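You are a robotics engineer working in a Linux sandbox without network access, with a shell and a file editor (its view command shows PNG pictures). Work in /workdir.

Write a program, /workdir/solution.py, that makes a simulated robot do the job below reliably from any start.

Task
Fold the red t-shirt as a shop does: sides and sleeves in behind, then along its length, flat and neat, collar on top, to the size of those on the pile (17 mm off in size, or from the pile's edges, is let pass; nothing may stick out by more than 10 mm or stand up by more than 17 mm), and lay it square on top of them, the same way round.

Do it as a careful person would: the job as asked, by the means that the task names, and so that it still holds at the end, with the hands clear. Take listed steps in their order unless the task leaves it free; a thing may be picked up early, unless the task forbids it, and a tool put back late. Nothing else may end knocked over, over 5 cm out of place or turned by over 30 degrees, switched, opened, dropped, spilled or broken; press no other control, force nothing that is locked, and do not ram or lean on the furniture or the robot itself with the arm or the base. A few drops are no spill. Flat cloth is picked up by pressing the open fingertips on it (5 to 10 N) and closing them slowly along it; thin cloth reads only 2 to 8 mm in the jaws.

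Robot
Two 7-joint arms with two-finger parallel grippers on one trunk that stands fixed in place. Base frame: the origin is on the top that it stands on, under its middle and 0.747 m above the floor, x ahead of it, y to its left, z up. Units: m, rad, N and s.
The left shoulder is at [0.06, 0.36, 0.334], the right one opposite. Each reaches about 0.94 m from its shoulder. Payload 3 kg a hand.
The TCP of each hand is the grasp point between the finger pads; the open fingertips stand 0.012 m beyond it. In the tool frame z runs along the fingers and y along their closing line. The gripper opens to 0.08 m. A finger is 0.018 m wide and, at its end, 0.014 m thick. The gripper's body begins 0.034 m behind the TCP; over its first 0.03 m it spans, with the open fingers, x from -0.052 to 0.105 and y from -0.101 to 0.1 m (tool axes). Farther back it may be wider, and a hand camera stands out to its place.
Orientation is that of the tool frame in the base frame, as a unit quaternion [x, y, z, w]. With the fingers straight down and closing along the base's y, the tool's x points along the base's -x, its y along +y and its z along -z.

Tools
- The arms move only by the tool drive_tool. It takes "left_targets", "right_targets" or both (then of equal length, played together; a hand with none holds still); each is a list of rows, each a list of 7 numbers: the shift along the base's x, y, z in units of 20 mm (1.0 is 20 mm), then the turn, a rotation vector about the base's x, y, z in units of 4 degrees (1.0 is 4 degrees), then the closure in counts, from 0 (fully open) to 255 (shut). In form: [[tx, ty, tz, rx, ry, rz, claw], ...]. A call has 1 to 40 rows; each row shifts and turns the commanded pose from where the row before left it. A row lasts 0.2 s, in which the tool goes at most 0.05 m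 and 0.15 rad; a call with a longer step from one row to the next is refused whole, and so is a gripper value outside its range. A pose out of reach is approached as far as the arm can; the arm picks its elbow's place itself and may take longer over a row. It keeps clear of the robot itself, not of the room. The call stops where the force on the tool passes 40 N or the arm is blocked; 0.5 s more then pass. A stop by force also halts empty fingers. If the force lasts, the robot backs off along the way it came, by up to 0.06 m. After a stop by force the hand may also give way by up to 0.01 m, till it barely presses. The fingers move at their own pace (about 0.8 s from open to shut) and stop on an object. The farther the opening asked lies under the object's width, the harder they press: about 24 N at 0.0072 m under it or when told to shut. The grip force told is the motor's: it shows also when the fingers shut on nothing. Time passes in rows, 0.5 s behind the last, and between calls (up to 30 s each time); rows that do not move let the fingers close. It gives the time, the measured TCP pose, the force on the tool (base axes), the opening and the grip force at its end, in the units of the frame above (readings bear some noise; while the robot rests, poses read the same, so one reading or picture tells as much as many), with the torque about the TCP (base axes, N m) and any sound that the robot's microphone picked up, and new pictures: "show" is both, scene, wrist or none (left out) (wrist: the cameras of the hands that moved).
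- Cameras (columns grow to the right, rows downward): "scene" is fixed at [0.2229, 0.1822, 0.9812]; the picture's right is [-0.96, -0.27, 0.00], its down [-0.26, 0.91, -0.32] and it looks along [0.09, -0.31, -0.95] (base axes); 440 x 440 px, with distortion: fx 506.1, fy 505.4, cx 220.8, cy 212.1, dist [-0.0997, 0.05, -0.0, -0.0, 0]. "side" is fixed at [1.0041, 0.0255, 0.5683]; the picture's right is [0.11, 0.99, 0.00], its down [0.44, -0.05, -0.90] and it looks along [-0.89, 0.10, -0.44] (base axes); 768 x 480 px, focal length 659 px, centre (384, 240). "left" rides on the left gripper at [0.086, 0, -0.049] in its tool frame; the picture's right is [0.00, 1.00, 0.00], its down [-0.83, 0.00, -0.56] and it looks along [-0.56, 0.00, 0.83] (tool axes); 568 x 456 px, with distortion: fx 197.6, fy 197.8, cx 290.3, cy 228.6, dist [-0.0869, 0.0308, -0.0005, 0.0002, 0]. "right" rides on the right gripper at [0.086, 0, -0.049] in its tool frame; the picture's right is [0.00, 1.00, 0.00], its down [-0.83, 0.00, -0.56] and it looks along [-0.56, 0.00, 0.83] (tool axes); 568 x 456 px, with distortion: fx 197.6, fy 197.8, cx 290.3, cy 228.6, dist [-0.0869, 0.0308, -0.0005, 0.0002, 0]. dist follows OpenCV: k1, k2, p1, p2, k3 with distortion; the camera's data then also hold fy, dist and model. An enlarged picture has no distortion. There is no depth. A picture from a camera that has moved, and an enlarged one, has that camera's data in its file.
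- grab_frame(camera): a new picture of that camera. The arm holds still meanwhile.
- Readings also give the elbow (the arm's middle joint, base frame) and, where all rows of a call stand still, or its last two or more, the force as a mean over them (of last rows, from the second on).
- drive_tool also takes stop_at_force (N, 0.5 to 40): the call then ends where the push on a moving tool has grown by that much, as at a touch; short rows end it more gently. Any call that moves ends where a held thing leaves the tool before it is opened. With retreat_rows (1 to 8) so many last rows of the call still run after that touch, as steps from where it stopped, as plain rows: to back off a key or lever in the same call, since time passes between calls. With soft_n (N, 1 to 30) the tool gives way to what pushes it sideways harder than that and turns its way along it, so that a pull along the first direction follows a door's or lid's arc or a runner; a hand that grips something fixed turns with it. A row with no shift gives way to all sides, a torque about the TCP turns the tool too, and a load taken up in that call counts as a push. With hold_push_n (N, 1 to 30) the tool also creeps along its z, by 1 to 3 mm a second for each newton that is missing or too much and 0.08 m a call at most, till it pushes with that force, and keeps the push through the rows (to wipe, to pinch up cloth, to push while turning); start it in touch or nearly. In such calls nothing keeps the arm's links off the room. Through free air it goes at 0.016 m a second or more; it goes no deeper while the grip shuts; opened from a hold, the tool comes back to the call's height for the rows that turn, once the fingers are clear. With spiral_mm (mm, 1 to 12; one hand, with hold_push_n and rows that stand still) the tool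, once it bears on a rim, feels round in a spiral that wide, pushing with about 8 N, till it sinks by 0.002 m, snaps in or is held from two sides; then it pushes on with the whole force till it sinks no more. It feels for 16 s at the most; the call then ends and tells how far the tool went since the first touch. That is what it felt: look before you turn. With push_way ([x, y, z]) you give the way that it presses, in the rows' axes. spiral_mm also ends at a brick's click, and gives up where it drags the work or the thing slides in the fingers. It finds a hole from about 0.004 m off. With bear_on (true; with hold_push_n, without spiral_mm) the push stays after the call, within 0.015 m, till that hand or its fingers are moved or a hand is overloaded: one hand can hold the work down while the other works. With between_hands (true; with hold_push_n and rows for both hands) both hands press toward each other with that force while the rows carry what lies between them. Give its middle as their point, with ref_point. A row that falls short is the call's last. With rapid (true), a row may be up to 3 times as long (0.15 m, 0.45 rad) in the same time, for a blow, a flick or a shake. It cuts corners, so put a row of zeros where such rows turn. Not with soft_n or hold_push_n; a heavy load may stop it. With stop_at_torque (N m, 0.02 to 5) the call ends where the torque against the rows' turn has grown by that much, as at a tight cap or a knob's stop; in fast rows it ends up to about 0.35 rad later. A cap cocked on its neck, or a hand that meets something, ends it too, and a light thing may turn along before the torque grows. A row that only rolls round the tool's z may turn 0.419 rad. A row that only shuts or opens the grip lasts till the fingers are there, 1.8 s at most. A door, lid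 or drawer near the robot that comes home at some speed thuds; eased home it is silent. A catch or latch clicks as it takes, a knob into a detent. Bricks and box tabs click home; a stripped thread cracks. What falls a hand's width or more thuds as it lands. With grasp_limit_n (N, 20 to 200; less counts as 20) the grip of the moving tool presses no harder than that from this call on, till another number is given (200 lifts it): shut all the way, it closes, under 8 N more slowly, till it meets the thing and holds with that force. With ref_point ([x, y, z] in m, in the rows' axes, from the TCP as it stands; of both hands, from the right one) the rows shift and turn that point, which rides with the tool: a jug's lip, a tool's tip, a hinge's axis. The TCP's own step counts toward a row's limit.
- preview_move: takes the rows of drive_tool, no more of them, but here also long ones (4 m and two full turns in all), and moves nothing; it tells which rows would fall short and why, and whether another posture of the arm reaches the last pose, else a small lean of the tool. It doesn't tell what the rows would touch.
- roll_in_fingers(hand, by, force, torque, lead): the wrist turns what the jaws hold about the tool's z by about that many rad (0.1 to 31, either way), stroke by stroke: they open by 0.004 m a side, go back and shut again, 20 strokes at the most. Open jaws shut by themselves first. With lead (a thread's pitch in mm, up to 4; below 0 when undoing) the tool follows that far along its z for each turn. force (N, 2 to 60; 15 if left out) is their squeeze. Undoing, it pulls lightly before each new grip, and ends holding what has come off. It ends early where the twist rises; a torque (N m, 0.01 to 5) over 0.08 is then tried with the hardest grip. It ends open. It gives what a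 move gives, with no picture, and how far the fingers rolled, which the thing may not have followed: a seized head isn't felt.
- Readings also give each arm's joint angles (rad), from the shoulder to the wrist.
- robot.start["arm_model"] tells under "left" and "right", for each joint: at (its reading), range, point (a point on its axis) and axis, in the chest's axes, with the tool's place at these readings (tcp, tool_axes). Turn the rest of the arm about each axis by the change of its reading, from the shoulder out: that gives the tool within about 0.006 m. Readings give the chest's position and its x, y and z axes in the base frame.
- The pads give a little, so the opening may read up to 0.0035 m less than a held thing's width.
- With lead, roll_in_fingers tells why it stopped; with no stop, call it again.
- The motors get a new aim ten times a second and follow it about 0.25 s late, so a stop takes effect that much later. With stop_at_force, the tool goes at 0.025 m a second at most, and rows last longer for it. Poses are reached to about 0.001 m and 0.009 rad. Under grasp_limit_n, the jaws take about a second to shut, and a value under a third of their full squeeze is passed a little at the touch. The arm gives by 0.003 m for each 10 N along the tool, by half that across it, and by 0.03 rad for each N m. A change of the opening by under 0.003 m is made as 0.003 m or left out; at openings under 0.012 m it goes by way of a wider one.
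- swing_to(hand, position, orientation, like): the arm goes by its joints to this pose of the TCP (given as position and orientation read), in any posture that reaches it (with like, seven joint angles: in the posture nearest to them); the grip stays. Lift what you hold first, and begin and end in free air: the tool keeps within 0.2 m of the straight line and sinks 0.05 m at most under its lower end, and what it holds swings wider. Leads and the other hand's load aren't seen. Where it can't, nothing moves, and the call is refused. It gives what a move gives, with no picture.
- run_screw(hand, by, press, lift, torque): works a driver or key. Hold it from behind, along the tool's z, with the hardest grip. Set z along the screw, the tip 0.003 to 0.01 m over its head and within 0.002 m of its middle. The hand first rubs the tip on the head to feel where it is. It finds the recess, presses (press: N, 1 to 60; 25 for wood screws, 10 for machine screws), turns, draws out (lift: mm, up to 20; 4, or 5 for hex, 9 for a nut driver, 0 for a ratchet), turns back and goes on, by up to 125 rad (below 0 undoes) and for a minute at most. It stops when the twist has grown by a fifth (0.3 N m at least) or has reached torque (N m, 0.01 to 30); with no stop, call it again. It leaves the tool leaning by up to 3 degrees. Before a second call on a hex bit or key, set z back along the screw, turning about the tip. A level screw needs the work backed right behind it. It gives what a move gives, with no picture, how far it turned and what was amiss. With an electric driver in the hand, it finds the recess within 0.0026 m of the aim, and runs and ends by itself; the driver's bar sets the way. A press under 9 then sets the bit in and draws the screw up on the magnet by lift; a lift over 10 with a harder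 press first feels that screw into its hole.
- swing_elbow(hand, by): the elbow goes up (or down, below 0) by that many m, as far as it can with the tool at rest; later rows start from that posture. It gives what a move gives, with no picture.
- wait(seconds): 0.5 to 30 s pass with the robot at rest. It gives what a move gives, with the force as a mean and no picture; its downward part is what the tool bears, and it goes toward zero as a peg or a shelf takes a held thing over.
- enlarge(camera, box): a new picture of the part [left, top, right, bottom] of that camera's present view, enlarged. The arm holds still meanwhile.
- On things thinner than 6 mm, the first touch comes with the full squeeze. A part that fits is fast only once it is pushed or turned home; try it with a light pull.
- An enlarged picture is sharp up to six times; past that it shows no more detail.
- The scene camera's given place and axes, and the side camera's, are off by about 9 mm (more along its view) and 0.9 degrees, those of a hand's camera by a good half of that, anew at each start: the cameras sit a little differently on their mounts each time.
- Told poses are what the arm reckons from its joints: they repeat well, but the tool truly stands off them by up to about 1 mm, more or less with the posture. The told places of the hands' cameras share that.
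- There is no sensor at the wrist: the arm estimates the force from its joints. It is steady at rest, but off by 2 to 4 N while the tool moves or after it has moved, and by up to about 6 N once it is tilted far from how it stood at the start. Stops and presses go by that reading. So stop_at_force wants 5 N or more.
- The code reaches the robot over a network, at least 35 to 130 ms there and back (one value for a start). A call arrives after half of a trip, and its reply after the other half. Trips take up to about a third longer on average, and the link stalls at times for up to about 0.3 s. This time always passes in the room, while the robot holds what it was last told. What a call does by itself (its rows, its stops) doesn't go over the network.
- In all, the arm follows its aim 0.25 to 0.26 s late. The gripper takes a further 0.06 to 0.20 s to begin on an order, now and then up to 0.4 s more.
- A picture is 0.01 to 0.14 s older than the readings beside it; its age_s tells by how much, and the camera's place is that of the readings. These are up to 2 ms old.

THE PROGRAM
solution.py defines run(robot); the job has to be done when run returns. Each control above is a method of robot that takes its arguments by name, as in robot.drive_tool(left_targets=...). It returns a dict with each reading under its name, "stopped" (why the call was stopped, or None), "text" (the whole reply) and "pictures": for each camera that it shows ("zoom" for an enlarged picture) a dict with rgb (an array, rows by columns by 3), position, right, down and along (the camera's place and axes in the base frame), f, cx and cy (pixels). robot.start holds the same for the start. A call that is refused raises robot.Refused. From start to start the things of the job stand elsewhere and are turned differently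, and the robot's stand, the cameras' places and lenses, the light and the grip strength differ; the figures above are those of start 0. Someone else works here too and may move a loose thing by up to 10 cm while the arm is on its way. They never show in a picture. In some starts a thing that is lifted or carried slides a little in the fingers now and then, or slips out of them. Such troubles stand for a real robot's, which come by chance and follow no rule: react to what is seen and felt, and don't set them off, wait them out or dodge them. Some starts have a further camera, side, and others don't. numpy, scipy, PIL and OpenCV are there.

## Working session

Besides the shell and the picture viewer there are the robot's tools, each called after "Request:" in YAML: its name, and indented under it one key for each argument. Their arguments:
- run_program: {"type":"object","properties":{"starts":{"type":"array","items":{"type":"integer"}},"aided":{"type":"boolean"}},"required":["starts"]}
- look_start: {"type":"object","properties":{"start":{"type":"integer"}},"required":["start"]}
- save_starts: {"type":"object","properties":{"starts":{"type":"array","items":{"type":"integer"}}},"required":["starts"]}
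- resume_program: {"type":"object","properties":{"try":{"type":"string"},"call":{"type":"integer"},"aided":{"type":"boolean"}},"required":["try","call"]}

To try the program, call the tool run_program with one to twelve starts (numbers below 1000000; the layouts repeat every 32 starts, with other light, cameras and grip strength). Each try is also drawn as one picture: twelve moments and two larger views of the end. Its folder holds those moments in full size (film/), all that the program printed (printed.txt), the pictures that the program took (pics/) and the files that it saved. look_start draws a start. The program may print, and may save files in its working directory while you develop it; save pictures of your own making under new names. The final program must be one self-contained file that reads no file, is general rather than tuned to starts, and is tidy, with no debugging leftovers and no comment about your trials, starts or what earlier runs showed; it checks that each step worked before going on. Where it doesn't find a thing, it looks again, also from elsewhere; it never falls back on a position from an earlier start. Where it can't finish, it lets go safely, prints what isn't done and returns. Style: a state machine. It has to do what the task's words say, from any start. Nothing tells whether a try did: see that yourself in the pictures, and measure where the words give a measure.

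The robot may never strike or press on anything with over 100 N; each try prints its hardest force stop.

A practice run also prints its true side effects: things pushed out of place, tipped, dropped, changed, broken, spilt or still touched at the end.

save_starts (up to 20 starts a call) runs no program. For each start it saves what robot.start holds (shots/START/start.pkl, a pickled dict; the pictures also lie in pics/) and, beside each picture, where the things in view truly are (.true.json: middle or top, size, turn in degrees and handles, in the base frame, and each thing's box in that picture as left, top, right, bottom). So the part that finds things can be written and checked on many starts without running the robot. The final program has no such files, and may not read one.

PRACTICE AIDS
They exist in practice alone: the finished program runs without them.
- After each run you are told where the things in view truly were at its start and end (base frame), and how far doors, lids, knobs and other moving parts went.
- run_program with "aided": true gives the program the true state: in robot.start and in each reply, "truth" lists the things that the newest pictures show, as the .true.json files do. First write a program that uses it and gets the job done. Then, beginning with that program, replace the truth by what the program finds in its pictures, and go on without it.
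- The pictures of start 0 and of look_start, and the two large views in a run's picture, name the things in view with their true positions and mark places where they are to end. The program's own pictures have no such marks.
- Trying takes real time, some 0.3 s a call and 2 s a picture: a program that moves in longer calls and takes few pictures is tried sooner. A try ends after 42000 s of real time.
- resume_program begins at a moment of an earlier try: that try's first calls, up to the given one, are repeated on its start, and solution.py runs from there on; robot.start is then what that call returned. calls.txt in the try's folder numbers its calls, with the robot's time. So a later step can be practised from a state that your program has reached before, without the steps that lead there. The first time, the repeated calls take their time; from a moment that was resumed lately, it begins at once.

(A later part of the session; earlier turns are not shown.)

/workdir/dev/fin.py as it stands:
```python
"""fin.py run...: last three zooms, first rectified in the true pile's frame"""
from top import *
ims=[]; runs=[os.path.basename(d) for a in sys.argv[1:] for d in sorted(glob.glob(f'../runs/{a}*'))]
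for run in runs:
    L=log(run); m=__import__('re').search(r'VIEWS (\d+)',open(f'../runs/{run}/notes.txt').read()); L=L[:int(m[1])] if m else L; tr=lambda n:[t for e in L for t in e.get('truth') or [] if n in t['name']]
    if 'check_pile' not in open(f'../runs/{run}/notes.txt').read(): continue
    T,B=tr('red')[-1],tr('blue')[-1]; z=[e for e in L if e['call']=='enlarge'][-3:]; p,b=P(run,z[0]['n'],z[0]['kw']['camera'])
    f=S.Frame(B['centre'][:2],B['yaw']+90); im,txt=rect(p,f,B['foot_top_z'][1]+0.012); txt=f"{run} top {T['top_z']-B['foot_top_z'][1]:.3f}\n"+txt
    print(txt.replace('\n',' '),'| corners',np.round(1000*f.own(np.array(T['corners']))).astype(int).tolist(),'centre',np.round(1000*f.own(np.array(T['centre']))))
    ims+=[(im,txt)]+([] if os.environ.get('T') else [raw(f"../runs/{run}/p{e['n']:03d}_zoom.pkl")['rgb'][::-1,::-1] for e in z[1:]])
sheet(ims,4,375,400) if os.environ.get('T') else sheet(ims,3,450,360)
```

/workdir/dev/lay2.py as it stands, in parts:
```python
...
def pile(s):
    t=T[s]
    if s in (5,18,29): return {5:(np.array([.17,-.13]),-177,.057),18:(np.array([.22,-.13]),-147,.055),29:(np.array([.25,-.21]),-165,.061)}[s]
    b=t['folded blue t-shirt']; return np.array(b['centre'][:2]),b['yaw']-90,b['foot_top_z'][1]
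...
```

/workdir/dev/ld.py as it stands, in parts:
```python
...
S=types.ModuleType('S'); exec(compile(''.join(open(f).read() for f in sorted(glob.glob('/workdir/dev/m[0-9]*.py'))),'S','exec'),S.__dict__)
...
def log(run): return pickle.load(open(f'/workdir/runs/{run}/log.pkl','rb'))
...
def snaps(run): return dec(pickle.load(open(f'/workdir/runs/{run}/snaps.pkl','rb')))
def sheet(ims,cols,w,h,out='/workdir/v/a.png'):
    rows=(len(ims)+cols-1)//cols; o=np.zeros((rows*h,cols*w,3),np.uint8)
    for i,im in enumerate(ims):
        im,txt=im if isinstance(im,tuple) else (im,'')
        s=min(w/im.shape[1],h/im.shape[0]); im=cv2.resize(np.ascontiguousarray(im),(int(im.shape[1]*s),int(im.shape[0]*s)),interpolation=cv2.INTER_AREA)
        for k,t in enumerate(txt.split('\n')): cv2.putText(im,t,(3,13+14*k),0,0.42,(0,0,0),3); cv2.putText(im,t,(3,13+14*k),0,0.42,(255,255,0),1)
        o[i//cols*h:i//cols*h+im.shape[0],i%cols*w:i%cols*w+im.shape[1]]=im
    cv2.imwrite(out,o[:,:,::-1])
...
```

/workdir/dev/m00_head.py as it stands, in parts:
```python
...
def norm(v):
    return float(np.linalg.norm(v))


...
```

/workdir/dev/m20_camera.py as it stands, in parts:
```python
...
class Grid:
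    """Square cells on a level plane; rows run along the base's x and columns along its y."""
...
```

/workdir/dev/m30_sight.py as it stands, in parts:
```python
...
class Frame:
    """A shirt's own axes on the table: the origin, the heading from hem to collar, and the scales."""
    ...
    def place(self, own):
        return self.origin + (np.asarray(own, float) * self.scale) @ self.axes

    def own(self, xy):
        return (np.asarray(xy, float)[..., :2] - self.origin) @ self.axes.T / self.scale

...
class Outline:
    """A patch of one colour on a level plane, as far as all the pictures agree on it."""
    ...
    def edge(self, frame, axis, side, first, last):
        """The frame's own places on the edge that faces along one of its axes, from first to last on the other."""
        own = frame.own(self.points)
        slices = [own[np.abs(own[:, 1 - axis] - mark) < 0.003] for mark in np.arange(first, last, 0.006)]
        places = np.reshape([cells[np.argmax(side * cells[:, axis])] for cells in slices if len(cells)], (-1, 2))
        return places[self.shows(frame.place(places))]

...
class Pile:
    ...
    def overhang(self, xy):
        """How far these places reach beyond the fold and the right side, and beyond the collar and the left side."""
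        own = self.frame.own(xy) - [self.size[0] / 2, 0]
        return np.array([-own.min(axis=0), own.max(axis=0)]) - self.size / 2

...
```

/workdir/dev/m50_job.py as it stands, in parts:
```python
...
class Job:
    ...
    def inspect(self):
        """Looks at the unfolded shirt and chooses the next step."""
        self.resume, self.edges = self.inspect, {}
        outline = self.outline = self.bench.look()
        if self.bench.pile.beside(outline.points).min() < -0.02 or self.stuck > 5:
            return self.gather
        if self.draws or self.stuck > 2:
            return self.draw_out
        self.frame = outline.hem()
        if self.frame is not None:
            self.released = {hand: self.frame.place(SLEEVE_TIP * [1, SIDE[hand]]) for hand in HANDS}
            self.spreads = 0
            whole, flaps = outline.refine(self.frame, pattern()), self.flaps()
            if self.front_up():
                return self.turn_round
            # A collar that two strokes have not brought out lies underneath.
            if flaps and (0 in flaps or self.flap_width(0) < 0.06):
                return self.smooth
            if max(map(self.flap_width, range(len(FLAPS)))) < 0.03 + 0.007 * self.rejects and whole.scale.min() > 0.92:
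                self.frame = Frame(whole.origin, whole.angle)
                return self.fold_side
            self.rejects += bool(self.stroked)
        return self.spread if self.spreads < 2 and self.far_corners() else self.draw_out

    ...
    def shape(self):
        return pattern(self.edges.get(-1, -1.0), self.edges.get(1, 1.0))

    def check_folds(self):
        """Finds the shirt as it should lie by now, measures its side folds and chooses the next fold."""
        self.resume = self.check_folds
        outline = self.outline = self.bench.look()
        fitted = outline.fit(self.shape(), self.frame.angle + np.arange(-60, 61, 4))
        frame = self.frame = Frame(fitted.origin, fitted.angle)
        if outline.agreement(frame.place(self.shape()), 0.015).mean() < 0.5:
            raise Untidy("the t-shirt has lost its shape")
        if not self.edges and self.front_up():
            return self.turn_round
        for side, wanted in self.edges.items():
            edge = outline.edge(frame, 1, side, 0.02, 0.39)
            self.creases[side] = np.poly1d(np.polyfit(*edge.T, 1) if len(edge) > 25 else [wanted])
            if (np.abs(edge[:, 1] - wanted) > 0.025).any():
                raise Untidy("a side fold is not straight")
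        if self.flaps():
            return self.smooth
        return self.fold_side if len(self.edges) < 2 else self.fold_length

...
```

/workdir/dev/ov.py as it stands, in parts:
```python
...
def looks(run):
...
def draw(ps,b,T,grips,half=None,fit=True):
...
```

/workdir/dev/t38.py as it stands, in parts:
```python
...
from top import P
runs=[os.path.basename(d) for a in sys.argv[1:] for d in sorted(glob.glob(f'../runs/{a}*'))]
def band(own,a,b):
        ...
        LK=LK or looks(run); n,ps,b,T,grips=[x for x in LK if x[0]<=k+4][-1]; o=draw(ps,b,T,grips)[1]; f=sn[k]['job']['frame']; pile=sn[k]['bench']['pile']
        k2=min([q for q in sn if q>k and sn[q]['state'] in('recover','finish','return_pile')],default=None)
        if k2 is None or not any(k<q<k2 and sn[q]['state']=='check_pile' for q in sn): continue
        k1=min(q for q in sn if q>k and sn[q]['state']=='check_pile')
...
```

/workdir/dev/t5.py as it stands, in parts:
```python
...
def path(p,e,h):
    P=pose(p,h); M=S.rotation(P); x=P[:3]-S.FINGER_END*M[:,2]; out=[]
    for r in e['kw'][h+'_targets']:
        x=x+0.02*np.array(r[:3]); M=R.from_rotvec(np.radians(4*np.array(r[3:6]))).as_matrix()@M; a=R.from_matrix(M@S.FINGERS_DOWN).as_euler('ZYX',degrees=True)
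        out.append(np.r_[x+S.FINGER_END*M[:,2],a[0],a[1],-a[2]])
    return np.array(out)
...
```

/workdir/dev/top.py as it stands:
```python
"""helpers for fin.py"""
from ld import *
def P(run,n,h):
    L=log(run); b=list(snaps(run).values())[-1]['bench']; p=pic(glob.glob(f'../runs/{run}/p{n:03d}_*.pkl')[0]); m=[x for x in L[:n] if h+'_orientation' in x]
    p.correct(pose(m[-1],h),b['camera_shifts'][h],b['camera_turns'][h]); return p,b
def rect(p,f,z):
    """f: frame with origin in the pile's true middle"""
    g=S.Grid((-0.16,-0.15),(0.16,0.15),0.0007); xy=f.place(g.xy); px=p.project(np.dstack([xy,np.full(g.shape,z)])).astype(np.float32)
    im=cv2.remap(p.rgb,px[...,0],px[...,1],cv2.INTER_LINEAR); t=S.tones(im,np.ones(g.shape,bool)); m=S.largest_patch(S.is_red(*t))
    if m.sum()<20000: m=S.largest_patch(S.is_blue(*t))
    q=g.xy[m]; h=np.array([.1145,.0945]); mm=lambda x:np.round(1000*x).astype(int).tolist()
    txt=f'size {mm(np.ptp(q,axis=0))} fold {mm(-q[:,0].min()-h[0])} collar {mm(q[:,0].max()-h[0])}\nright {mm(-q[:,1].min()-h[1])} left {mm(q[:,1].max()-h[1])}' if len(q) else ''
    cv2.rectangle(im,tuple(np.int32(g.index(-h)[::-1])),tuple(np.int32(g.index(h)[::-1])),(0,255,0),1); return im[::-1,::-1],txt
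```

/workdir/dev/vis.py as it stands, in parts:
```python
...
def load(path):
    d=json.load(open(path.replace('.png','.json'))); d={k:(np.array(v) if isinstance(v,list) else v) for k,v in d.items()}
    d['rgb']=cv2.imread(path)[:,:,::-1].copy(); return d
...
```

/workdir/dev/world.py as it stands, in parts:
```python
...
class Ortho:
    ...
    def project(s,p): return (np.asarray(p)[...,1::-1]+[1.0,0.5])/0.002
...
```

```bash
cd /workdir/dev; cat > t39.py <<'E'
"""every pass: first crease error, width after two folds, packet, result"""
from ov import *
from top import P
import pickle
runs=[os.path.basename(d) for a in sys.argv[1:] for d in sorted(glob.glob(f'../runs/{a}*'))]
def band(own,a,b):
    y=own[(own[:,0]>a)&(own[:,0]<b),1]; return round(1000*np.ptp(y)) if len(y) else 0
rows=[]
for run in runs:
    try: sn=snaps(run); L=log(run)
    except Exception as x: continue
    LK=None
    for k in [k for k in sn if sn[k]['state']=='carry']:
      try:
        LK=LK or looks(run); n,ps,b,T,grips=[x for x in LK if x[0]<=k+4][-1]; o=draw(ps,b,T,grips)[1]; f=sn[k]['job']['frame']; pile=sn[k]['bench']['pile']
        k2=min([q for q in sn if q>k and sn[q]['state'] in('recover','finish','return_pile')],default=None)
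        if k2 is None or not any(k<q<k2 and sn[q]['state']=='check_pile' for q in sn): continue
        e=[e for e in L[:k2+3] if e['call']=='enlarge'][-1]; p,_=P(run,e['n'],e['kw']['camera'])
        r=S.Outline([p],S.is_red,pile.top+.011,b['table'],S.Grid(pile.middle-.2,pile.middle+.2,.0015)); own=pile.frame.own(r.points); q=f.own(o.points)
        kl=max(x for x in sn if x<k and sn[x]['state']=='fold_length'); ks=max(x for x in sn if x<kl and sn[x]['state']=='fold_side')
        J=sn[ks]['job']; (s,w),=J['edges'].items(); e1=[round(1000*s*(J['creases'][s](x)-w)) for x in(.05,.35)]
        J=sn[kl]['job']; W=[round(1000*(J['creases'][1](x)-J['creases'][-1](x))) for x in(.03,.2,.38)]
        n,ps,b,T,grips=[x for x in LK if x[0]<=kl+4][-1]; o2=draw(ps,b,T,grips)[1]; u=J['frame'].own(o2.points)
        ln=round(1000*np.ptp(u[:,0]))
        row=dict(run=run,target=np.round(1000*J['size']),e1=e1,W=W,ln=ln,pk=[band(q,.02,.07),band(q,.09,.13)],res=[band(own,.02,.07),band(own,.09,.13),band(own,.15,.2)],RW=round(1000*np.ptp(own[:,1])),x=[round(1000*own[:,0].min()),round(1000*own[:,0].max())],pl=round(1000*np.ptp(q[:,0])),size=np.round(1000*pile.size))
        rows.append(row); print(run[:3],run[9:],*[str(v).replace(', ',',') for v in list(row.values())[1:]])
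      except Exception as x: print(run,k,repr(x)[:60])
pickle.dump(rows,open('/tmp/w/rows.pkl','wb'))
E
python3 t39.py 07[3-9]
```

```text
073_start160 188 KeyError('size')
073_start169 350 KeyError('size')
074_start192 246 KeyError('size')
074_start194 266 KeyError('size')
074_start196 326 KeyError('size')
074_start200 260 KeyError('size')
074_start211 281 KeyError('size')
076 262 [223. 168.] [2,5] [165,167,170] 439 [177,173] [182,185,184] 193 [-4,226] 222 [219. 182.]
076 267 [225. 171.] [3,0] [180,178,176] 433 [188,185] [208,211,199] 223 [2,235] 243 [221. 184.]
076 270 [225. 170.] [7,2] [177,175,173] 438 [184,182] [184,191,194] 196 [4,229] 245 [222. 184.]
076 271 [224. 169.] [2,1] [173,173,172] 429 [178,174] [180,189,190] 198 [-7,230] 221 [220. 183.]
077 293 [225. 170.] [2,-2] [172,170,167] 436 [175,178] [190,201,208] 209 [-9,234] 218 [221. 184.]
077 299 [225. 172.] [1,1] [181,177,172] 425 [191,182] [196,198,204] 206 [4,236] 243 [221. 184.]
077 301 [227. 171.] [6,1] [175,172,168] 441 [174,177] [177,182,185] 185 [-4,239] 224 [222. 184.]
077 303 [226. 170.] [8,2] [162,162,162] 443 [169,166] [174,186,194] 194 [0,233] 243 [221. 183.]
077 306 [225. 168.] [3,0] [168,158,147] 427 [165,166] [163,170,176] 176 [-4,240] 209 [220. 183.]
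077 309 [224. 171.] [3,2] [172,173,173] 436 [174,171] [181,185,188] 198 [-6,234] 231 [222. 185.]
077 313 [224. 169.] [3,-3] [177,173,170] 440 [179,177] [181,179,178] 182 [1,235] 247 [221. 183.]
077 315 [223. 169.] [4,-3] [179,173,166] 440 [178,175] [182,181,183] 184 [-2,229] 241 [221. 183.]
077 316 [225. 168.] [-1,-6] [168,168,167] 442 [173,174] [186,191,192] 198 [3,235] 200 [220. 182.]
078 321 [215. 165.] [1,2] [161,161,161] 438 [173,172] [182,183,186] 189 [-8,223] 210 [219. 181.]
078 323 [217. 167.] [3,-1] [171,166,162] 439 [172,173] [174,181,183] 183 [-4,234] 208 [221. 182.]
078 327 [216. 166.] [7,-3] [172,163,155] 431 [177,173] [177,175,180] 192 [3,246] 194 [219. 182.]
078 330 [217. 167.] [2,-3] [171,164,157] 444 [175,171] [175,183,177] 184 [-9,227] 191 [220. 183.]
078 330 [217. 167.] [5,3] [169,171,174] 430 [178,175] [192,196,199] 211 [1,240] 221 [221. 183.]
078 332 [218. 166.] [4,2] [163,154,144] 434 [160,164] [165,168,171] 174 [-6,234] 217 [221. 182.]
078 332 [218. 166.] [3,1] [170,157,143] 431 [164,166] [176,174,172] 182 [-6,239] 221 [221. 182.]
078 336 [214. 163.] [3,-1] [171,169,167] 438 [173,173] [180,187,181] 189 [-7,215] 218 [217. 180.]
078 340 [216. 166.] [0,-2] [169,172,175] 433 [179,176] [190,201,207] 207 [-1,237] 212 [219. 181.]
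078 342 [218. 167.] [6,1] [170,169,167] 443 [174,174] [173,173,175] 179 [-6,231] 202 [221. 183.]
078 346 [220. 169.] [6,2] [174,166,157] 431 [175,170] [178,174,171] 179 [-7,225] 216 [223. 185.]
078 349 [218. 167.] [2,-2] [175,176,178] 441 [179,177] [186,189,194] 194 [-10,226] 208 [221. 183.]
078 350 [217. 167.] [2,3] [167,167,167] 441 [168,166] [175,180,180] 180 [0,229] 217 [221. 183.]
079 359 [212. 168.] [2,-1] [163,162,161] 438 [168,173] [177,188,190] 193 [-5,219] 201 [221. 183.]
079 363 [212. 169.] [0,0] [179,173,166] 435 [192,179] [190,193,190] 200 [1,227] 184 [221. 183.]
079 366 [212. 167.] [5,2] [163,158,152] 433 [161,168] [161,168,178] 179 [2,237] 204 [221. 183.]
079 367 [211. 167.] [6,1] [175,164,152] 435 [178,173] [185,187,184] 188 [-4,230] 187 [220. 182.]
079 369 [213. 168.] [1,1] [169,161,152] 435 [166,169] [172,178,180] 181 [8,235] 190 [222. 184.]
079 370 [211. 167.] [1,-1] [157,155,153] 435 [159,160] [159,168,177] 177 [-1,217] 204 [220. 183.]
079 375 [211. 167.] [4,3] [169,164,160] 426 [170,173] [165,174,173] 175 [2,222] 206 [220. 183.]
079 376 [214. 169.] [3,-4] [177,178,180] 437 [194,183] [205,217,219] 223 [4,229] 192 [222. 184.]
079 376 [214. 169.] [0,-4] [174,170,166] 430 [180,183] [196,209,210] 211 [-1,228] 211 [222. 184.]
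079 379 [211. 167.] [7,-5] [166,170,175] 420 [174,173] [190,185,183] 191 [-4,230] 196 [221. 183.]
079 380 [210. 165.] [3,-2] [178,166,153] 443 [176,178] [170,175,174] 176 [-4,214] 226 [218. 181.]
079 383 [212. 167.] [1,-1] [166,165,164] 441 [172,172] [169,174,178] 178 [-2,212] 223 [221. 183.]
079 383 [212. 167.] [0,-2] [165,167,169] 438 [176,179] [182,189,194] 195 [-7,219] 225 [221. 183.]
```

```bash
cd /workdir; cd dev; cat m30_sight.py
```

```text
def tones(rgb, ground):
    """The colours in units of the table top's, which is the bright part of the given cells."""
    values = rgb[ground].astype(np.float32)
    white = np.median(values[values[:, 1] >= np.percentile(values[:, 1], 80)], axis=0)
    return np.moveaxis((cv2.GaussianBlur(rgb.astype(np.float32), (0, 0), 0.7) + 3) / (white + 3), 2, 0)


def is_red(red, green, blue):
    return (red > 1.32 * green) & (red > 1.28 * blue) & (green * green < 1.3 * red * blue)


def is_blue(red, green, blue):
    return (blue > 1.35 * red) & (blue > 1.16 * green)


def is_red_or_blue(*tone):
    return is_red(*tone) | is_blue(*tone)


def largest_patch(mask):
    """The largest connected part of a mask, with its holes filled."""
    mask = cv2.morphologyEx(mask.astype(np.uint8), cv2.MORPH_OPEN, np.ones((3, 3), np.uint8))
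    contours = cv2.findContours(mask, cv2.RETR_EXTERNAL, cv2.CHAIN_APPROX_SIMPLE)[0]
    patch = np.zeros_like(mask)
    if contours:
        cv2.drawContours(patch, [max(contours, key=cv2.contourArea)], 0, 1, -1)
    return patch > 0


# ----------------------------------------------------------------------------------------------
# Shapes
#
# A place on a shirt is two numbers: how far up from the hem, and how far to the left of the middle.
# ----------------------------------------------------------------------------------------------

BODY, SHOULDER, LENGTH = 0.156, 0.419, 0.436
SLEEVE_TIP = np.array([0.33, 0.248])
HALF_SHIRT = np.array([[0, BODY], [0.253, BODY], [0.25, 0.199], SLEEVE_TIP, [0.384, 0.16], [0.421, 0.07],
                       [LENGTH, 0.054], [0.425, 0.03]])
# The parts of the upper edge that may lie folded over: places along each, and the way to stroke it open.
FLAPS = [(np.linspace([0.425, -0.05], [0.425, 0.05], 9), direction(0))] + [
    (np.linspace(first, last, 9) * [1, side], direction(side * way)) for side in (1, -1)
    for first, last, way in (([0.412, 0.1], [0.349, 0.222], 27), ([0.325, 0.243], [0.275, 0.213], 95))]
PACKET = np.array([0.22, 0.18])


def pattern(right=-1.0, left=1.0, bottom=0.0):
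    """Points evenly spread round a t-shirt that is cut off at these lines."""
    corners = np.vstack([HALF_SHIRT, HALF_SHIRT[::-1] * [1, -1]])
    for column, bound, sign in ((1, right, 1), (1, left, -1), (0, bottom, 1)):
        kept = []
        for a, b in zip(corners, np.roll(corners, -1, axis=0)):
            in_a, in_b = sign * (a[column] - bound), sign * (b[column] - bound)
            kept += [a] if in_a >= 0 else []
            kept += [a + (b - a) * in_a / (in_a - in_b)] if in_a * in_b < 0 else []
        corners = np.array(kept)
    corners = np.vstack([corners, corners[:1]])
    run = np.r_[0, np.cumsum(np.linalg.norm(np.diff(corners, axis=0), axis=1))]
    marks = np.arange(0, run[-1], 0.006)
    return np.c_[np.interp(marks, run, corners[:, 0]), np.interp(marks, run, corners[:, 1])]


def packet_pattern(size=PACKET):
    """Points round a folded t-shirt, counted from the middle of its fold."""
    return pattern(-size[1] / 2, size[1] / 2, LENGTH - size[0]) - [LENGTH - size[0], 0]


class Frame:
    """A shirt's own axes on the table: the origin, the heading from hem to collar, and the scales."""

    def __init__(self, origin, angle, scale=(1.0, 1.0)):
        self.origin, self.angle, self.scale = np.array(origin, float), float(angle), np.array(scale, float)
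        self.axes = np.array([direction(angle), direction(angle + 90)])

    def place(self, own):
        return self.origin + (np.asarray(own, float) * self.scale) @ self.axes

    def own(self, xy):
        return (np.asarray(xy, float)[..., :2] - self.origin) @ self.axes.T / self.scale

    def offset(self, other, own):
        """How far these places of its own lie at most from where another frame has them."""
        return np.linalg.norm(self.place(own) - other.place(own), axis=1).max()

    def toward(self, goal, share, pivot):
        """The frame so far on the way to another, with this place of its own going straight."""
        turned = Frame((1 - share) * self.place(pivot) + share * goal.place(pivot),
                       self.angle + share * wrap(goal.angle - self.angle))
        return Frame(turned.place(-pivot), turned.angle)


class Outline:
    """A patch of one colour on a level plane, as far as all the pictures agree on it."""

    def __init__(self, pictures, colour, height, table, grid):
        self.grid, self.height = grid, height
        on_table = table.covers(grid.xy)
        self.seen, coloured, ruled_out = np.zeros((3, *grid.shape), bool)
        for picture in pictures:
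            rgb, seen = grid.flatten(picture, height)
            seen &= on_table & picture.unhidden(np.dstack([grid.xy, np.full(grid.shape, height)]))
            if seen.any():
                mask = seen & colour(*tones(rgb, seen))
                coloured |= mask
                ruled_out |= seen & ~ndimage.binary_fill_holes(mask)
                self.seen |= seen
        self.mask = largest_patch(self.seen & ~ruled_out)
        self.area = self.mask.sum() * grid.cell ** 2
        self.points, self.print_points = grid.xy[self.mask], grid.xy[self.mask & ~coloured]
        self.printed = len(self.print_points) * grid.cell ** 2
        self.middle = self.points.mean(axis=0) if self.area else None
        inside, outside, self.in_view, self.plain = (
            grid.cell * (cv2.distanceTransform(m.astype(np.uint8), cv2.DIST_L2, 5) - 0.5)
            for m in (self.mask | ~self.seen, ~self.mask, self.seen, self.mask & coloured))
        self.depths = np.where(self.mask, inside, -outside)

    def depth(self, xy):
        """How far inside the patch these places are."""
        return self.grid.sample(self.depths, xy, -0.1)

    def shows(self, xy):
        return self.grid.sample(self.in_view, xy) > 0.006

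    def agreement(self, xy, within=0.007):
        """For each of these places, how well it lies on the outline, from 0 to 1; unseen ones count a half."""
        return np.where(self.shows(xy), np.exp(-(self.depth(xy) / within) ** 2), 0.5)

    def refine(self, frame, points):
        """The frame near this one in which the points lie best on the outline."""
        middle = points.mean(axis=0)

        def framed(x):
            trial = Frame((0, 0), frame.angle + 300 * x[2], frame.scale * (1 + 5 * x[3:]))
            return Frame(frame.place(middle) + x[:2] - trial.place(middle), trial.angle, trial.scale)

        def gaps(x):
            trial = framed(x)
            xy = trial.place(points)
            return np.r_[self.depth(xy) * self.shows(xy), np.repeat(0.015 * (trial.scale - 1), 8)]

        x = np.zeros(5)
        for softness in (0.01, 0.003):
            x = optimize.least_squares(gaps, x, loss="cauchy", f_scale=softness, x_scale=0.01, max_nfev=15).x
        return framed(x)

    def fit(self, points, angles=range(0, 360, 4)):
        """The frame in which a pattern lies best on the outline, going by its lower edge."""
        angles, cells, bottom = np.array(angles, float), self.points[::5], points[:, 0].min()
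        low = points[points[:, 0] < bottom + 0.05, 1]
        frames = []
        for angle in angles:
            own = Frame((0, 0), angle).own(cells)
            edge = np.percentile(own[:, 0], 2) - 0.006
            across = np.percentile(own[own[:, 0] < edge + 0.05, 1], [2, 98]).mean()
            frames.append(Frame(Frame((0, 0), angle).place([edge - bottom, across - (low.min() + low.max()) / 2]), angle))
        scores = np.array([self.agreement(f.place(points), 0.014).mean() for f in frames])
        best = []
        while len(best) < 4 and scores.max() > 0:
            best.append(self.refine(frames[scores.argmax()], points))
            scores[np.abs(wrap(angles - angles[scores.argmax()])) < 25] = 0
        return max(best, key=lambda f: self.agreement(f.place(points), 0.005).mean() - np.abs(f.scale - 1).sum())

    def hem(self):
        """The frame of a t-shirt whose hem lies flat on the robot's side of the patch; None if there is no such hem."""
        points = pattern()[pattern()[:, 0] < 0.06]
        frame = self.fit(points, range(-60, 61, 4))
        agreement, parts = self.agreement(frame.place(points), 0.01), np.sign(points[:, 1]) * (points[:, 0] > 0.004)
        fits = all(agreement[parts == part].mean() > 0.8 for part in (-1, 0, 1)) and abs(frame.scale[1] - 1) < 0.08
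        return Frame(frame.origin, frame.angle) if fits else None

    def hull(self):
        return cv2.convexHull(self.points.astype(np.float32))[:, 0]

    def tip(self, place, inset):
        """A place to pinch the corner near this place, and the heading in which that corner points."""
        near = self.points[np.linalg.norm(self.points - place, axis=1) < 0.04]
        outward = unit(place - near.mean(axis=0))
        return place - inset * outward, heading(outward)

    def edge(self, frame, axis, side, first, last):
        """The frame's own places on the edge that faces along one of its axes, from first to last on the other."""
        own = frame.own(self.points)
        slices = [own[np.abs(own[:, 1 - axis] - mark) < 0.003] for mark in np.arange(first, last, 0.006)]
        places = np.reshape([cells[np.argmax(side * cells[:, axis])] for cells in slices if len(cells)], (-1, 2))
        return places[self.shows(frame.place(places))]

    def shortfall(self, places, way):
        """How far the patch ends short of each of these places, going along this way; zero where that end is not in view."""
        backs = np.arange(0, 0.26, 0.003)
        short = backs[(self.depth(places[:, None] - np.outer(backs, way)) > 0).argmax(axis=1)]
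        return short * self.shows(places - np.outer(short, way))

    def farthest(self, place):
        return self.points[np.linalg.norm(self.points - place, axis=1).argmax()]


# ----------------------------------------------------------------------------------------------
# The table and the pile
# ----------------------------------------------------------------------------------------------

# The plates under the arms: the middle of the left one, and half their size.
PLATE, PLATE_HALF = np.array([0.03, 0.36]), np.array([0.13, 0.10])
# How far under its top a folded shirt is widest.
ROUNDING = 0.009


def box_distance(offsets, half):
    beyond = np.abs(offsets) - half
    return np.linalg.norm(np.maximum(beyond, 0), axis=-1) + np.minimum(beyond.max(axis=-1), 0)


def beside_plates(xy):
    return box_distance(np.stack([xy[..., 0], np.abs(xy[..., 1])], -1) - PLATE, PLATE_HALF)


class Table:
    """The top that the robot stands on: its height, its front edge and its sides."""

    def __init__(self, pictures, height):
        self.height, along = height, np.arange(-0.42, 0.421, 0.012)
        angle, far, _ = self.nearest_edge(pictures, np.arange(-45, 45.1), np.arange(0.24, 0.86, 0.004), along)
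        angle, self.far, _ = self.nearest_edge(pictures, angle + np.arange(-2, 2.1, 0.25), far + np.arange(-0.012, 0.03, 0.002),
                                               along, contrast=1.0)
        self.normal, self.sides = direction(angle), []

    def nearest_edge(self, pictures, angles, fars, along, contrast=0.06):
        """Heading and distance of the nearest long straight edge, and how clear it is."""
        grid, slopes = Grid((-0.1, -1.0), (0.9, 1.0), 0.004), []
        for picture in pictures:
            rgb, seen = grid.flatten(picture, self.height)
            tone = cv2.GaussianBlur(np.log(rgb.astype(np.float32) + 12), (0, 0), 1.0)
            slopes.append((*np.gradient(tone, axis=(0, 1)), cv2.erode(seen.astype(np.uint8), grid.disc(0.012))))
        score = np.zeros((len(angles), len(fars)))
        for row, normal in zip(score, map(direction, angles)):
            cells = np.round(grid.index(fars[:, None, None] * normal + along[:, None] * perp(normal))).astype(int)
            cells = tuple(np.moveaxis(np.clip(cells, 0, np.array(grid.shape) - 1), 2, 0))
            edges = [(np.linalg.norm(dx[cells] * normal[0] + dy[cells] * normal[1], axis=-1)
                      - 2 * np.linalg.norm(dy[cells] * normal[0] - dx[cells] * normal[1], axis=-1)) * seen[cells]
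                     for dx, dy, seen in slopes]
            row += np.clip(np.max(edges, axis=0) / contrast, 0, 1).mean(axis=1)
        profile = score.max(axis=0)
        first = int(np.argmax(profile >= 0.7 * profile.max()))
        peak = first + int(np.argmax(profile[first:first + 8]))
        return angles[np.argmax(score[:, peak])], fars[peak], profile[peak]

    def find_sides(self, pictures, places):
        """Finds the sides, which lie beyond the arms' plates and beyond these places."""
        for side in (1, -1):
            outward = side * perp(self.normal)
            least = max(PLATE * [1, side] @ outward + 0.04, (places @ outward).max())
            _, far, clear = self.nearest_edge(pictures, [heading(outward)], least + np.arange(0, 0.5, 0.004),
                                              -side * (self.far - np.arange(0.02, 0.3, 0.008)), contrast=0.03)
            self.sides.append((outward, far if clear > 0.5 else least + 0.03))

    def inset(self, xy):
        return self.far - np.asarray(xy)[..., :2] @ self.normal

    def beyond_sides(self, xy):
        return np.max([xy @ outward - far for outward, far in self.sides], axis=0, initial=-1.0)

    def covers(self, xy):
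        return (self.inset(xy) > 0.002) & (self.beyond_sides(xy) < 0.04)


class Pile:
    """The folded shirts: the height of their top, and its frame with the origin in the middle of the fold."""

    def __init__(self, pictures, table):
        wide = Grid((-0.1, -0.85), (0.8, 0.85), 0.005)
        found = max((Outline([p], is_blue, table.height + 0.05, table, wide) for p in pictures), key=lambda o: o.area)
        if found.area < 0.02:
            raise Trouble("the pile is not in sight")
        self.middle, self.top = found.middle, table.height + 0.06
        self.measure(pictures, table)

    def measure(self, pictures, table):
        outline = Outline(pictures, is_blue, self.top - ROUNDING, table, Grid(self.middle - 0.25, self.middle + 0.25, 0.0015))
        if outline.area < 0.02:
            raise Trouble("the pile is not in sight")
        fitted = outline.fit(packet_pattern())
        frame = Frame(fitted.origin, fitted.angle)
        own = frame.own(outline.points)
        self.size = np.ptp(own, axis=0)
        self.frame = Frame(frame.place(own.min(axis=0) + [0, self.size[1] / 2]), frame.angle)
        self.middle = self.frame.place([self.size[0] / 2, 0])

    def surface(self, pictures, lowest, highest):
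        """Points all over the pile, short of its rim, with their heights above its top."""
        points = relief(pictures, Grid(self.middle - 0.17, self.middle + 0.17, 0.0012), self.top + np.arange(lowest, highest, 0.001))
        return points[self.beside(points) < -0.022] - self.top * UP

    def moved(self, shift):
        """The pile as it would stand after this shift."""
        pile = copy.copy(self)
        pile.frame, pile.middle = Frame(self.frame.origin + shift, self.frame.angle), self.middle + shift
        return pile

    def overhang(self, xy):
        """How far these places reach beyond the fold and the right side, and beyond the collar and the left side."""
        own = self.frame.own(xy) - [self.size[0] / 2, 0]
        return np.array([-own.min(axis=0), own.max(axis=0)]) - self.size / 2

    def beside(self, xy):
        return box_distance(self.frame.own(xy) - [self.size[0] / 2, 0], self.size / 2 + 0.006)

    def distance(self, points):
        return np.maximum(self.beside(points), points[..., 2] - self.top)
```

```bash
cd /workdir/dev; cat > t40.py <<'E'
"""stick-out of results: per side, the most by which the edge passes its own median in the shirt's best rectangle"""
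from ov import *
from top import P
runs=[os.path.basename(d) for a in sys.argv[1:] for d in sorted(glob.glob(f'../runs/{a}*'))]
ims=[]
for run in runs:
    sn=snaps(run); L=log(run)
    for k in [k for k in sn if sn[k]['state']=='carry']:
        pile=sn[k]['bench']['pile']; b=sn[k]['bench']
        k2=min([q for q in sn if q>k and sn[q]['state'] in('recover','finish','return_pile')],default=None)
        if k2 is None or not any(k<q<k2 and sn[q]['state']=='check_pile' for q in sn): continue
        e=[e for e in L[:k2+3] if e['call']=='enlarge'][-1]; p,_=P(run,e['n'],e['kw']['camera'])
        r=S.Outline([p],S.is_red,pile.top+.011,b['table'],S.Grid(pile.middle-.2,pile.middle+.2,.0015))
        f=pile.frame
        E=[r.edge(f,1,s,.02,.19) for s in(1,-1)]; F=r.edge(f,0,-1,-.07,.07)
        turn=np.degrees(np.mean([np.polyfit(*x.T,1)[0] for x in E]+[-np.polyfit(*F.T[::-1],1)[0]]))
        g=S.Frame(f.origin,f.angle+turn); own=g.own(r.points)
        out=[round(1000*((s*own[:,1]).max()-np.median(s*r.edge(g,1,s,.02,.19)[:,1]))) for s in(1,-1)]
        own=f.own(r.points); out0=[round(1000*((s*own[:,1]).max()-np.median(s*x[:,1]))) for s,x in zip((1,-1),E)]
        be=pile.overhang(r.points)-S.RIM; off=np.abs([*be,be.sum(0)]).max()
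        print(run[:3],run[9:],f'turn {turn:.1f}',out,out0,'off',round(1000*off), 'OK' if off<.0135 else '')
E
python3 t40.py 07[7-9]
```

```text
077 293 turn -0.4 [4, 8] [3, 9] off 20 
077 299 turn -1.0 [4, 6] [4, 7] off 16 
077 301 turn 1.0 [3, 6] [2, 4] off 13 OK
077 303 turn 0.9 [10, 4] [10, 3] off 13 OK
077 306 turn -0.9 [7, 2] [6, 2] off 16 
077 309 turn 6.9 [4, 4] [9, 8] off 9 OK
077 313 turn -1.0 [1, 2] [2, 1] off 9 OK
077 315 turn -0.4 [2, 2] [2, 2] off 7 OK
077 316 turn -3.6 [4, 4] [5, 4] off 15 
078 321 turn -2.9 [4, 2] [2, 5] off 6 OK
078 323 turn 0.3 [2, 3] [2, 3] off 8 OK
078 327 turn 6.3 [3, 3] [11, 10] off 21 
078 330 turn -4.8 [2, 3] [1, 4] off 8 OK
078 330 turn -7.5 [7, 4] [9, 12] off 23 
078 332 turn 2.0 [3, 3] [6, 3] off 13 OK
078 332 turn -4.6 [1, 3] [8, 4] off 16 
078 336 turn -3.9 [2, 2] [4, 3] off 11 OK
078 340 turn 1.1 [11, 4] [11, 2] off 21 
078 342 turn 1.8 [2, 1] [4, 2] off 12 OK
078 346 turn -1.1 [1, 5] [3, 4] off 11 OK
078 349 turn -2.4 [7, 2] [3, 4] off 7 OK
078 350 turn -0.2 [1, 1] [1, 1] off 8 OK
079 359 turn 2.6 [4, 6] [7, 5] off 7 OK
079 363 turn 3.8 [2, 2] [7, 4] off 12 OK
079 366 turn -0.4 [10, 5] [9, 5] off 10 OK
079 367 turn 2.2 [1, 3] [2, 1] off 6 OK
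079 369 turn -0.3 [1, 3] [2, 4] off 11 OK
079 370 turn -3.1 [10, 3] [6, 7] off 21 
079 375 turn -1.6 [4, 1] [3, 1] off 12 OK
079 376 turn 4.4 [7, 9] [12, 4] off 33 
079 376 turn 1.7 [7, 2] [8, 1] off 22 
079 379 turn 0.6 [2, 5] [1, 6] off 10 OK
079 380 turn 2.1 [3, 5] [3, 3] off 10 OK
079 383 turn -0.0 [3, 5] [3, 5] off 15 
079 383 turn -3.2 [3, 4] [1, 8] off 14 
```

```bash
cd /workdir/dev; cat > /tmp/w/x.py <<'E'
import pickle,numpy as np
R=pickle.load(open('/tmp/w/rows.pkl','rb'))
def reg(name,y,X,names):
    y=np.array(y,float); X=np.array(X,float); A=np.c_[np.ones(len(y)),X-X.mean(0)]; c=np.linalg.lstsq(A,y,rcond=None)[0]; r=y-A@c; se=np.sqrt(np.diag(np.linalg.inv(A.T@A))*(r@r)/(len(y)-A.shape[1]))
    print(name,f'mean {c[0]:.1f} sd {y.std():.1f} resid {r.std():.1f}',*[f'{n}({m:.0f}) {a:.2f}±{b:.2f}' for n,m,a,b in zip(names,X.mean(0),c[1:],se[1:])])
for nm,f in dict(res0=lambda r:r['res'][0],res1=lambda r:r['res'][1],res2=lambda r:r['res'][2],RW=lambda r:r['RW']).items():
    reg(nm,[f(r) for r in R],[[r['W'][0],r['W'][2]] for r in R],['W0','W2'])
    reg(nm,[f(r) for r in R],[[r['W'][0],r['W'][2],r['pk'][1]-r['W'][1],r['ln']] for r in R],['W0','W2','dpk','ln'])
for i,j in((0,0),(2,1)):
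    reg(f'W{i}',[r['W'][i]-r['target'][1] for r in R],[[*r['e1'],r['ln']] for r in R],['e0','e2','ln'])
reg('L',[r['x'][1]-r['x'][0] for r in R],[[r['target'][0],r['ln'],r['W'][2],r['pl']] for r in R],['target','ln','W2','pl'])
Q=[r for r in R if r['run'][:3]>='078']
reg('L',[r['x'][1]-r['x'][0] for r in Q],[[r['target'][0],r['ln'],r['W'][2],r['pl']] for r in Q],['target','ln','W2','pl'])
for n in('077','078','079'):
    Q=[r for r in R if r['run'][:3]==n]; print(n,np.mean([r['x'] for r in Q],0).round(1),np.std([r['x'] for r in Q],0).round(1),np.mean([r['target'] for r in Q],0).round(1))
E
python3 - < /tmp/w/x.py
```

```text
res0 mean 180.2 sd 10.9 resid 6.7 W0(171) 0.67±0.21 W2(164) 0.69±0.13
res0 mean 180.2 sd 10.9 resid 5.8 W0(171) 0.64±0.19 W2(164) 0.88±0.13 dpk(6) 0.90±0.34 ln(436) -0.32±0.18
res1 mean 185.1 sd 11.7 resid 8.0 W0(171) 0.45±0.25 W2(164) 0.78±0.15
res1 mean 185.1 sd 11.7 resid 6.8 W0(171) 0.43±0.22 W2(164) 1.06±0.15 dpk(6) 1.33±0.39 ln(436) -0.19±0.21
res2 mean 186.7 sd 11.6 resid 8.6 W0(171) 0.11±0.27 W2(164) 0.82±0.16
res2 mean 186.7 sd 11.6 resid 7.5 W0(171) 0.09±0.24 W2(164) 1.08±0.17 dpk(6) 1.31±0.43 ln(436) -0.21±0.23
RW mean 191.1 sd 12.7 resid 9.1 W0(171) 0.32±0.28 W2(164) 0.86±0.17
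RW mean 191.1 sd 12.7 resid 7.9 W0(171) 0.29±0.25 W2(164) 1.13±0.18 dpk(6) 1.27±0.46 ln(436) -0.43±0.25
W0 mean 2.7 sd 5.2 resid 5.0 e0(3) 0.25±0.39 e2(-0) -0.59±0.35 ln(436) -0.01±0.15
W2 mean -3.9 sd 8.8 resid 8.6 e0(3) -0.28±0.67 e2(-0) -0.70±0.61 ln(436) 0.09±0.26
L mean 232.1 sd 7.6 resid 5.4 target(218) 1.23±0.22 ln(436) -0.32±0.17 W2(164) -0.15±0.10 pl(215) -0.20±0.07
L mean 230.6 sd 8.1 resid 4.8 target(214) 2.20±0.38 ln(435) -0.45±0.19 W2(162) -0.11±0.11 pl(207) -0.16±0.09
077 [ -1.9 235. ] [4.  3.1] [224.9 169.8]
078 [ -4.6 231.2] [3.9 8. ] [217.  166.4]
079 [ -0.8 224.5] [4.  7.6] [211.9 167.5]
```

```bash
cd /workdir/dev; cat > t41.py <<'E'
"""looks before second side fold and before the length fold"""
from ov import *
ims=[]
for a in sys.argv[1:]:
    run=a.replace('_','_start'); sn=snaps(run); LK=looks(run)
    for k in [k for k in sn if sn[k]['state']=='carry']:
        kl=max(x for x in sn if x<k and sn[x]['state']=='fold_length'); ks=max(x for x in sn if x<kl and sn[x]['state']=='fold_side')
        for kk in(ks,kl):
            J=sn[kk]['job']; n,ps,b,T,grips=[x for x in LK if x[0]<=kk+1][-1]; f=J['frame']; z=b['table'].height+.005
            p=min(ps,key=lambda p:S.norm(p.position[:2]-f.place([.3,0])))
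            g=S.Grid((-0.02,-0.27 if kk==ks else -.27),(0.47,0.27),0.0015); xy=f.place(g.xy); px=p.project(np.dstack([xy,np.full(g.shape,z)])).astype(np.float32)
            im=cv2.remap(p.rgb,px[...,0],px[...,1],cv2.INTER_LINEAR)
            W=[round(1000*(J['creases'][1](x)-J['creases'][-1](x))) for x in(.03,.38)] if kk==kl else ''
            ims.append((im[::-1,::-1],f'{a} #{n} {W}'))
sheet(ims,6,260,236)
E
python3 t41.py 079_376 079_380 079_367 079_366 079_369 079_379 078_340 078_349 078_332
```

```text
(no output)
```

View /workdir/v/a.png

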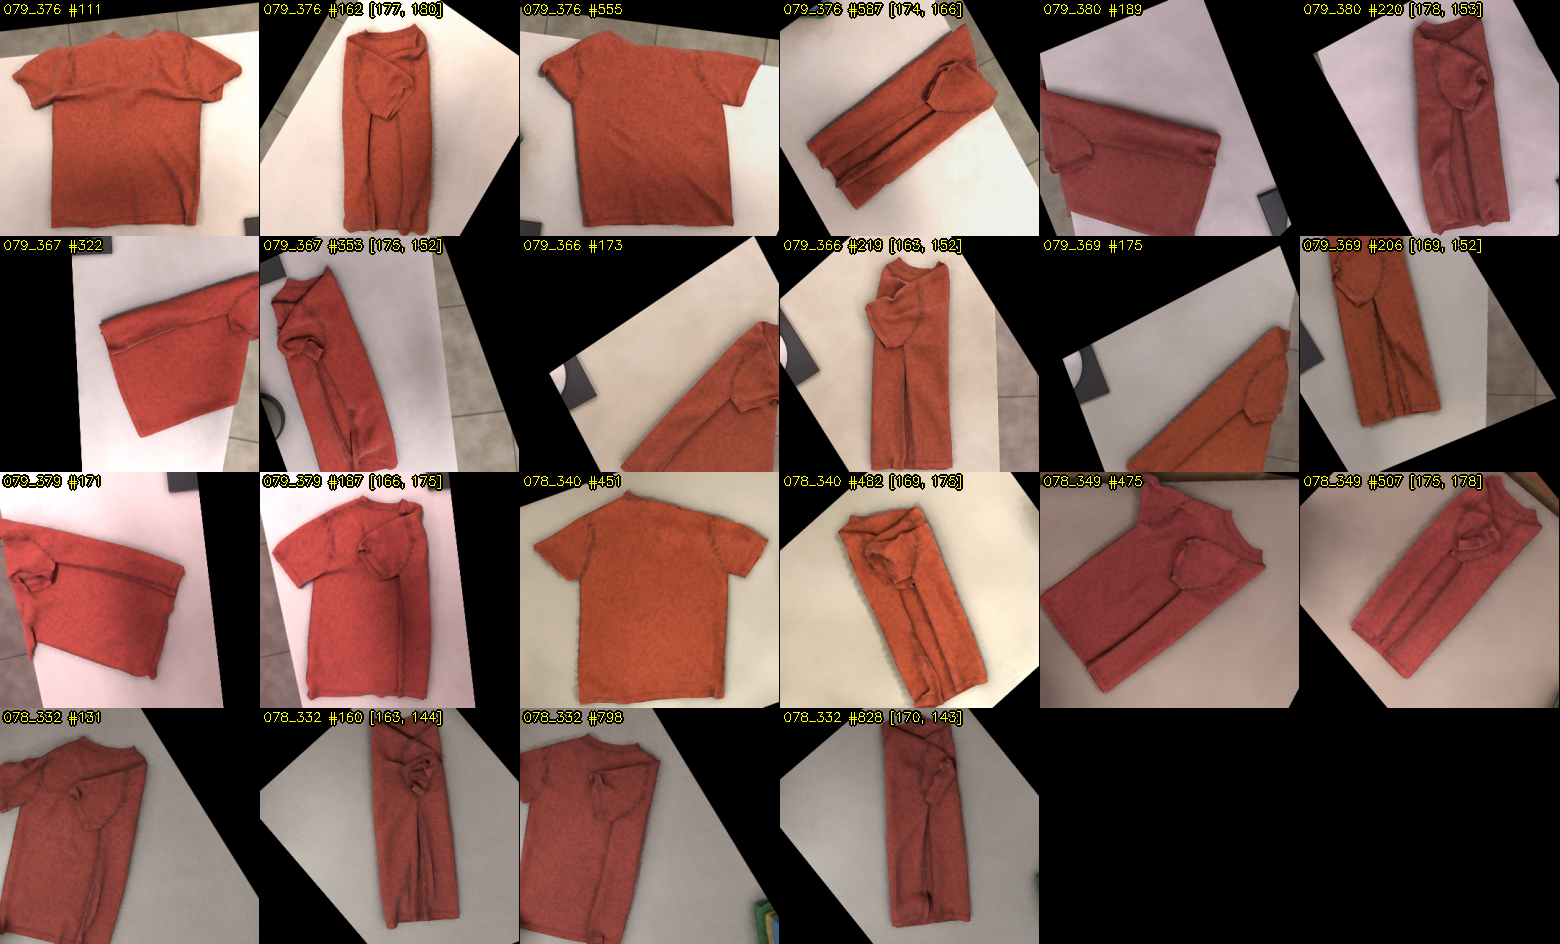

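```bash
cd /workdir/dev; sed -i 's/x\[0\]<=kk+1/x[0]<=kk+4/' t41.py; python3 t41.py 079_376 079_380 079_367 079_366 079_369 079_379 078_340 078_349 078_332
```

```text
(no output)
```

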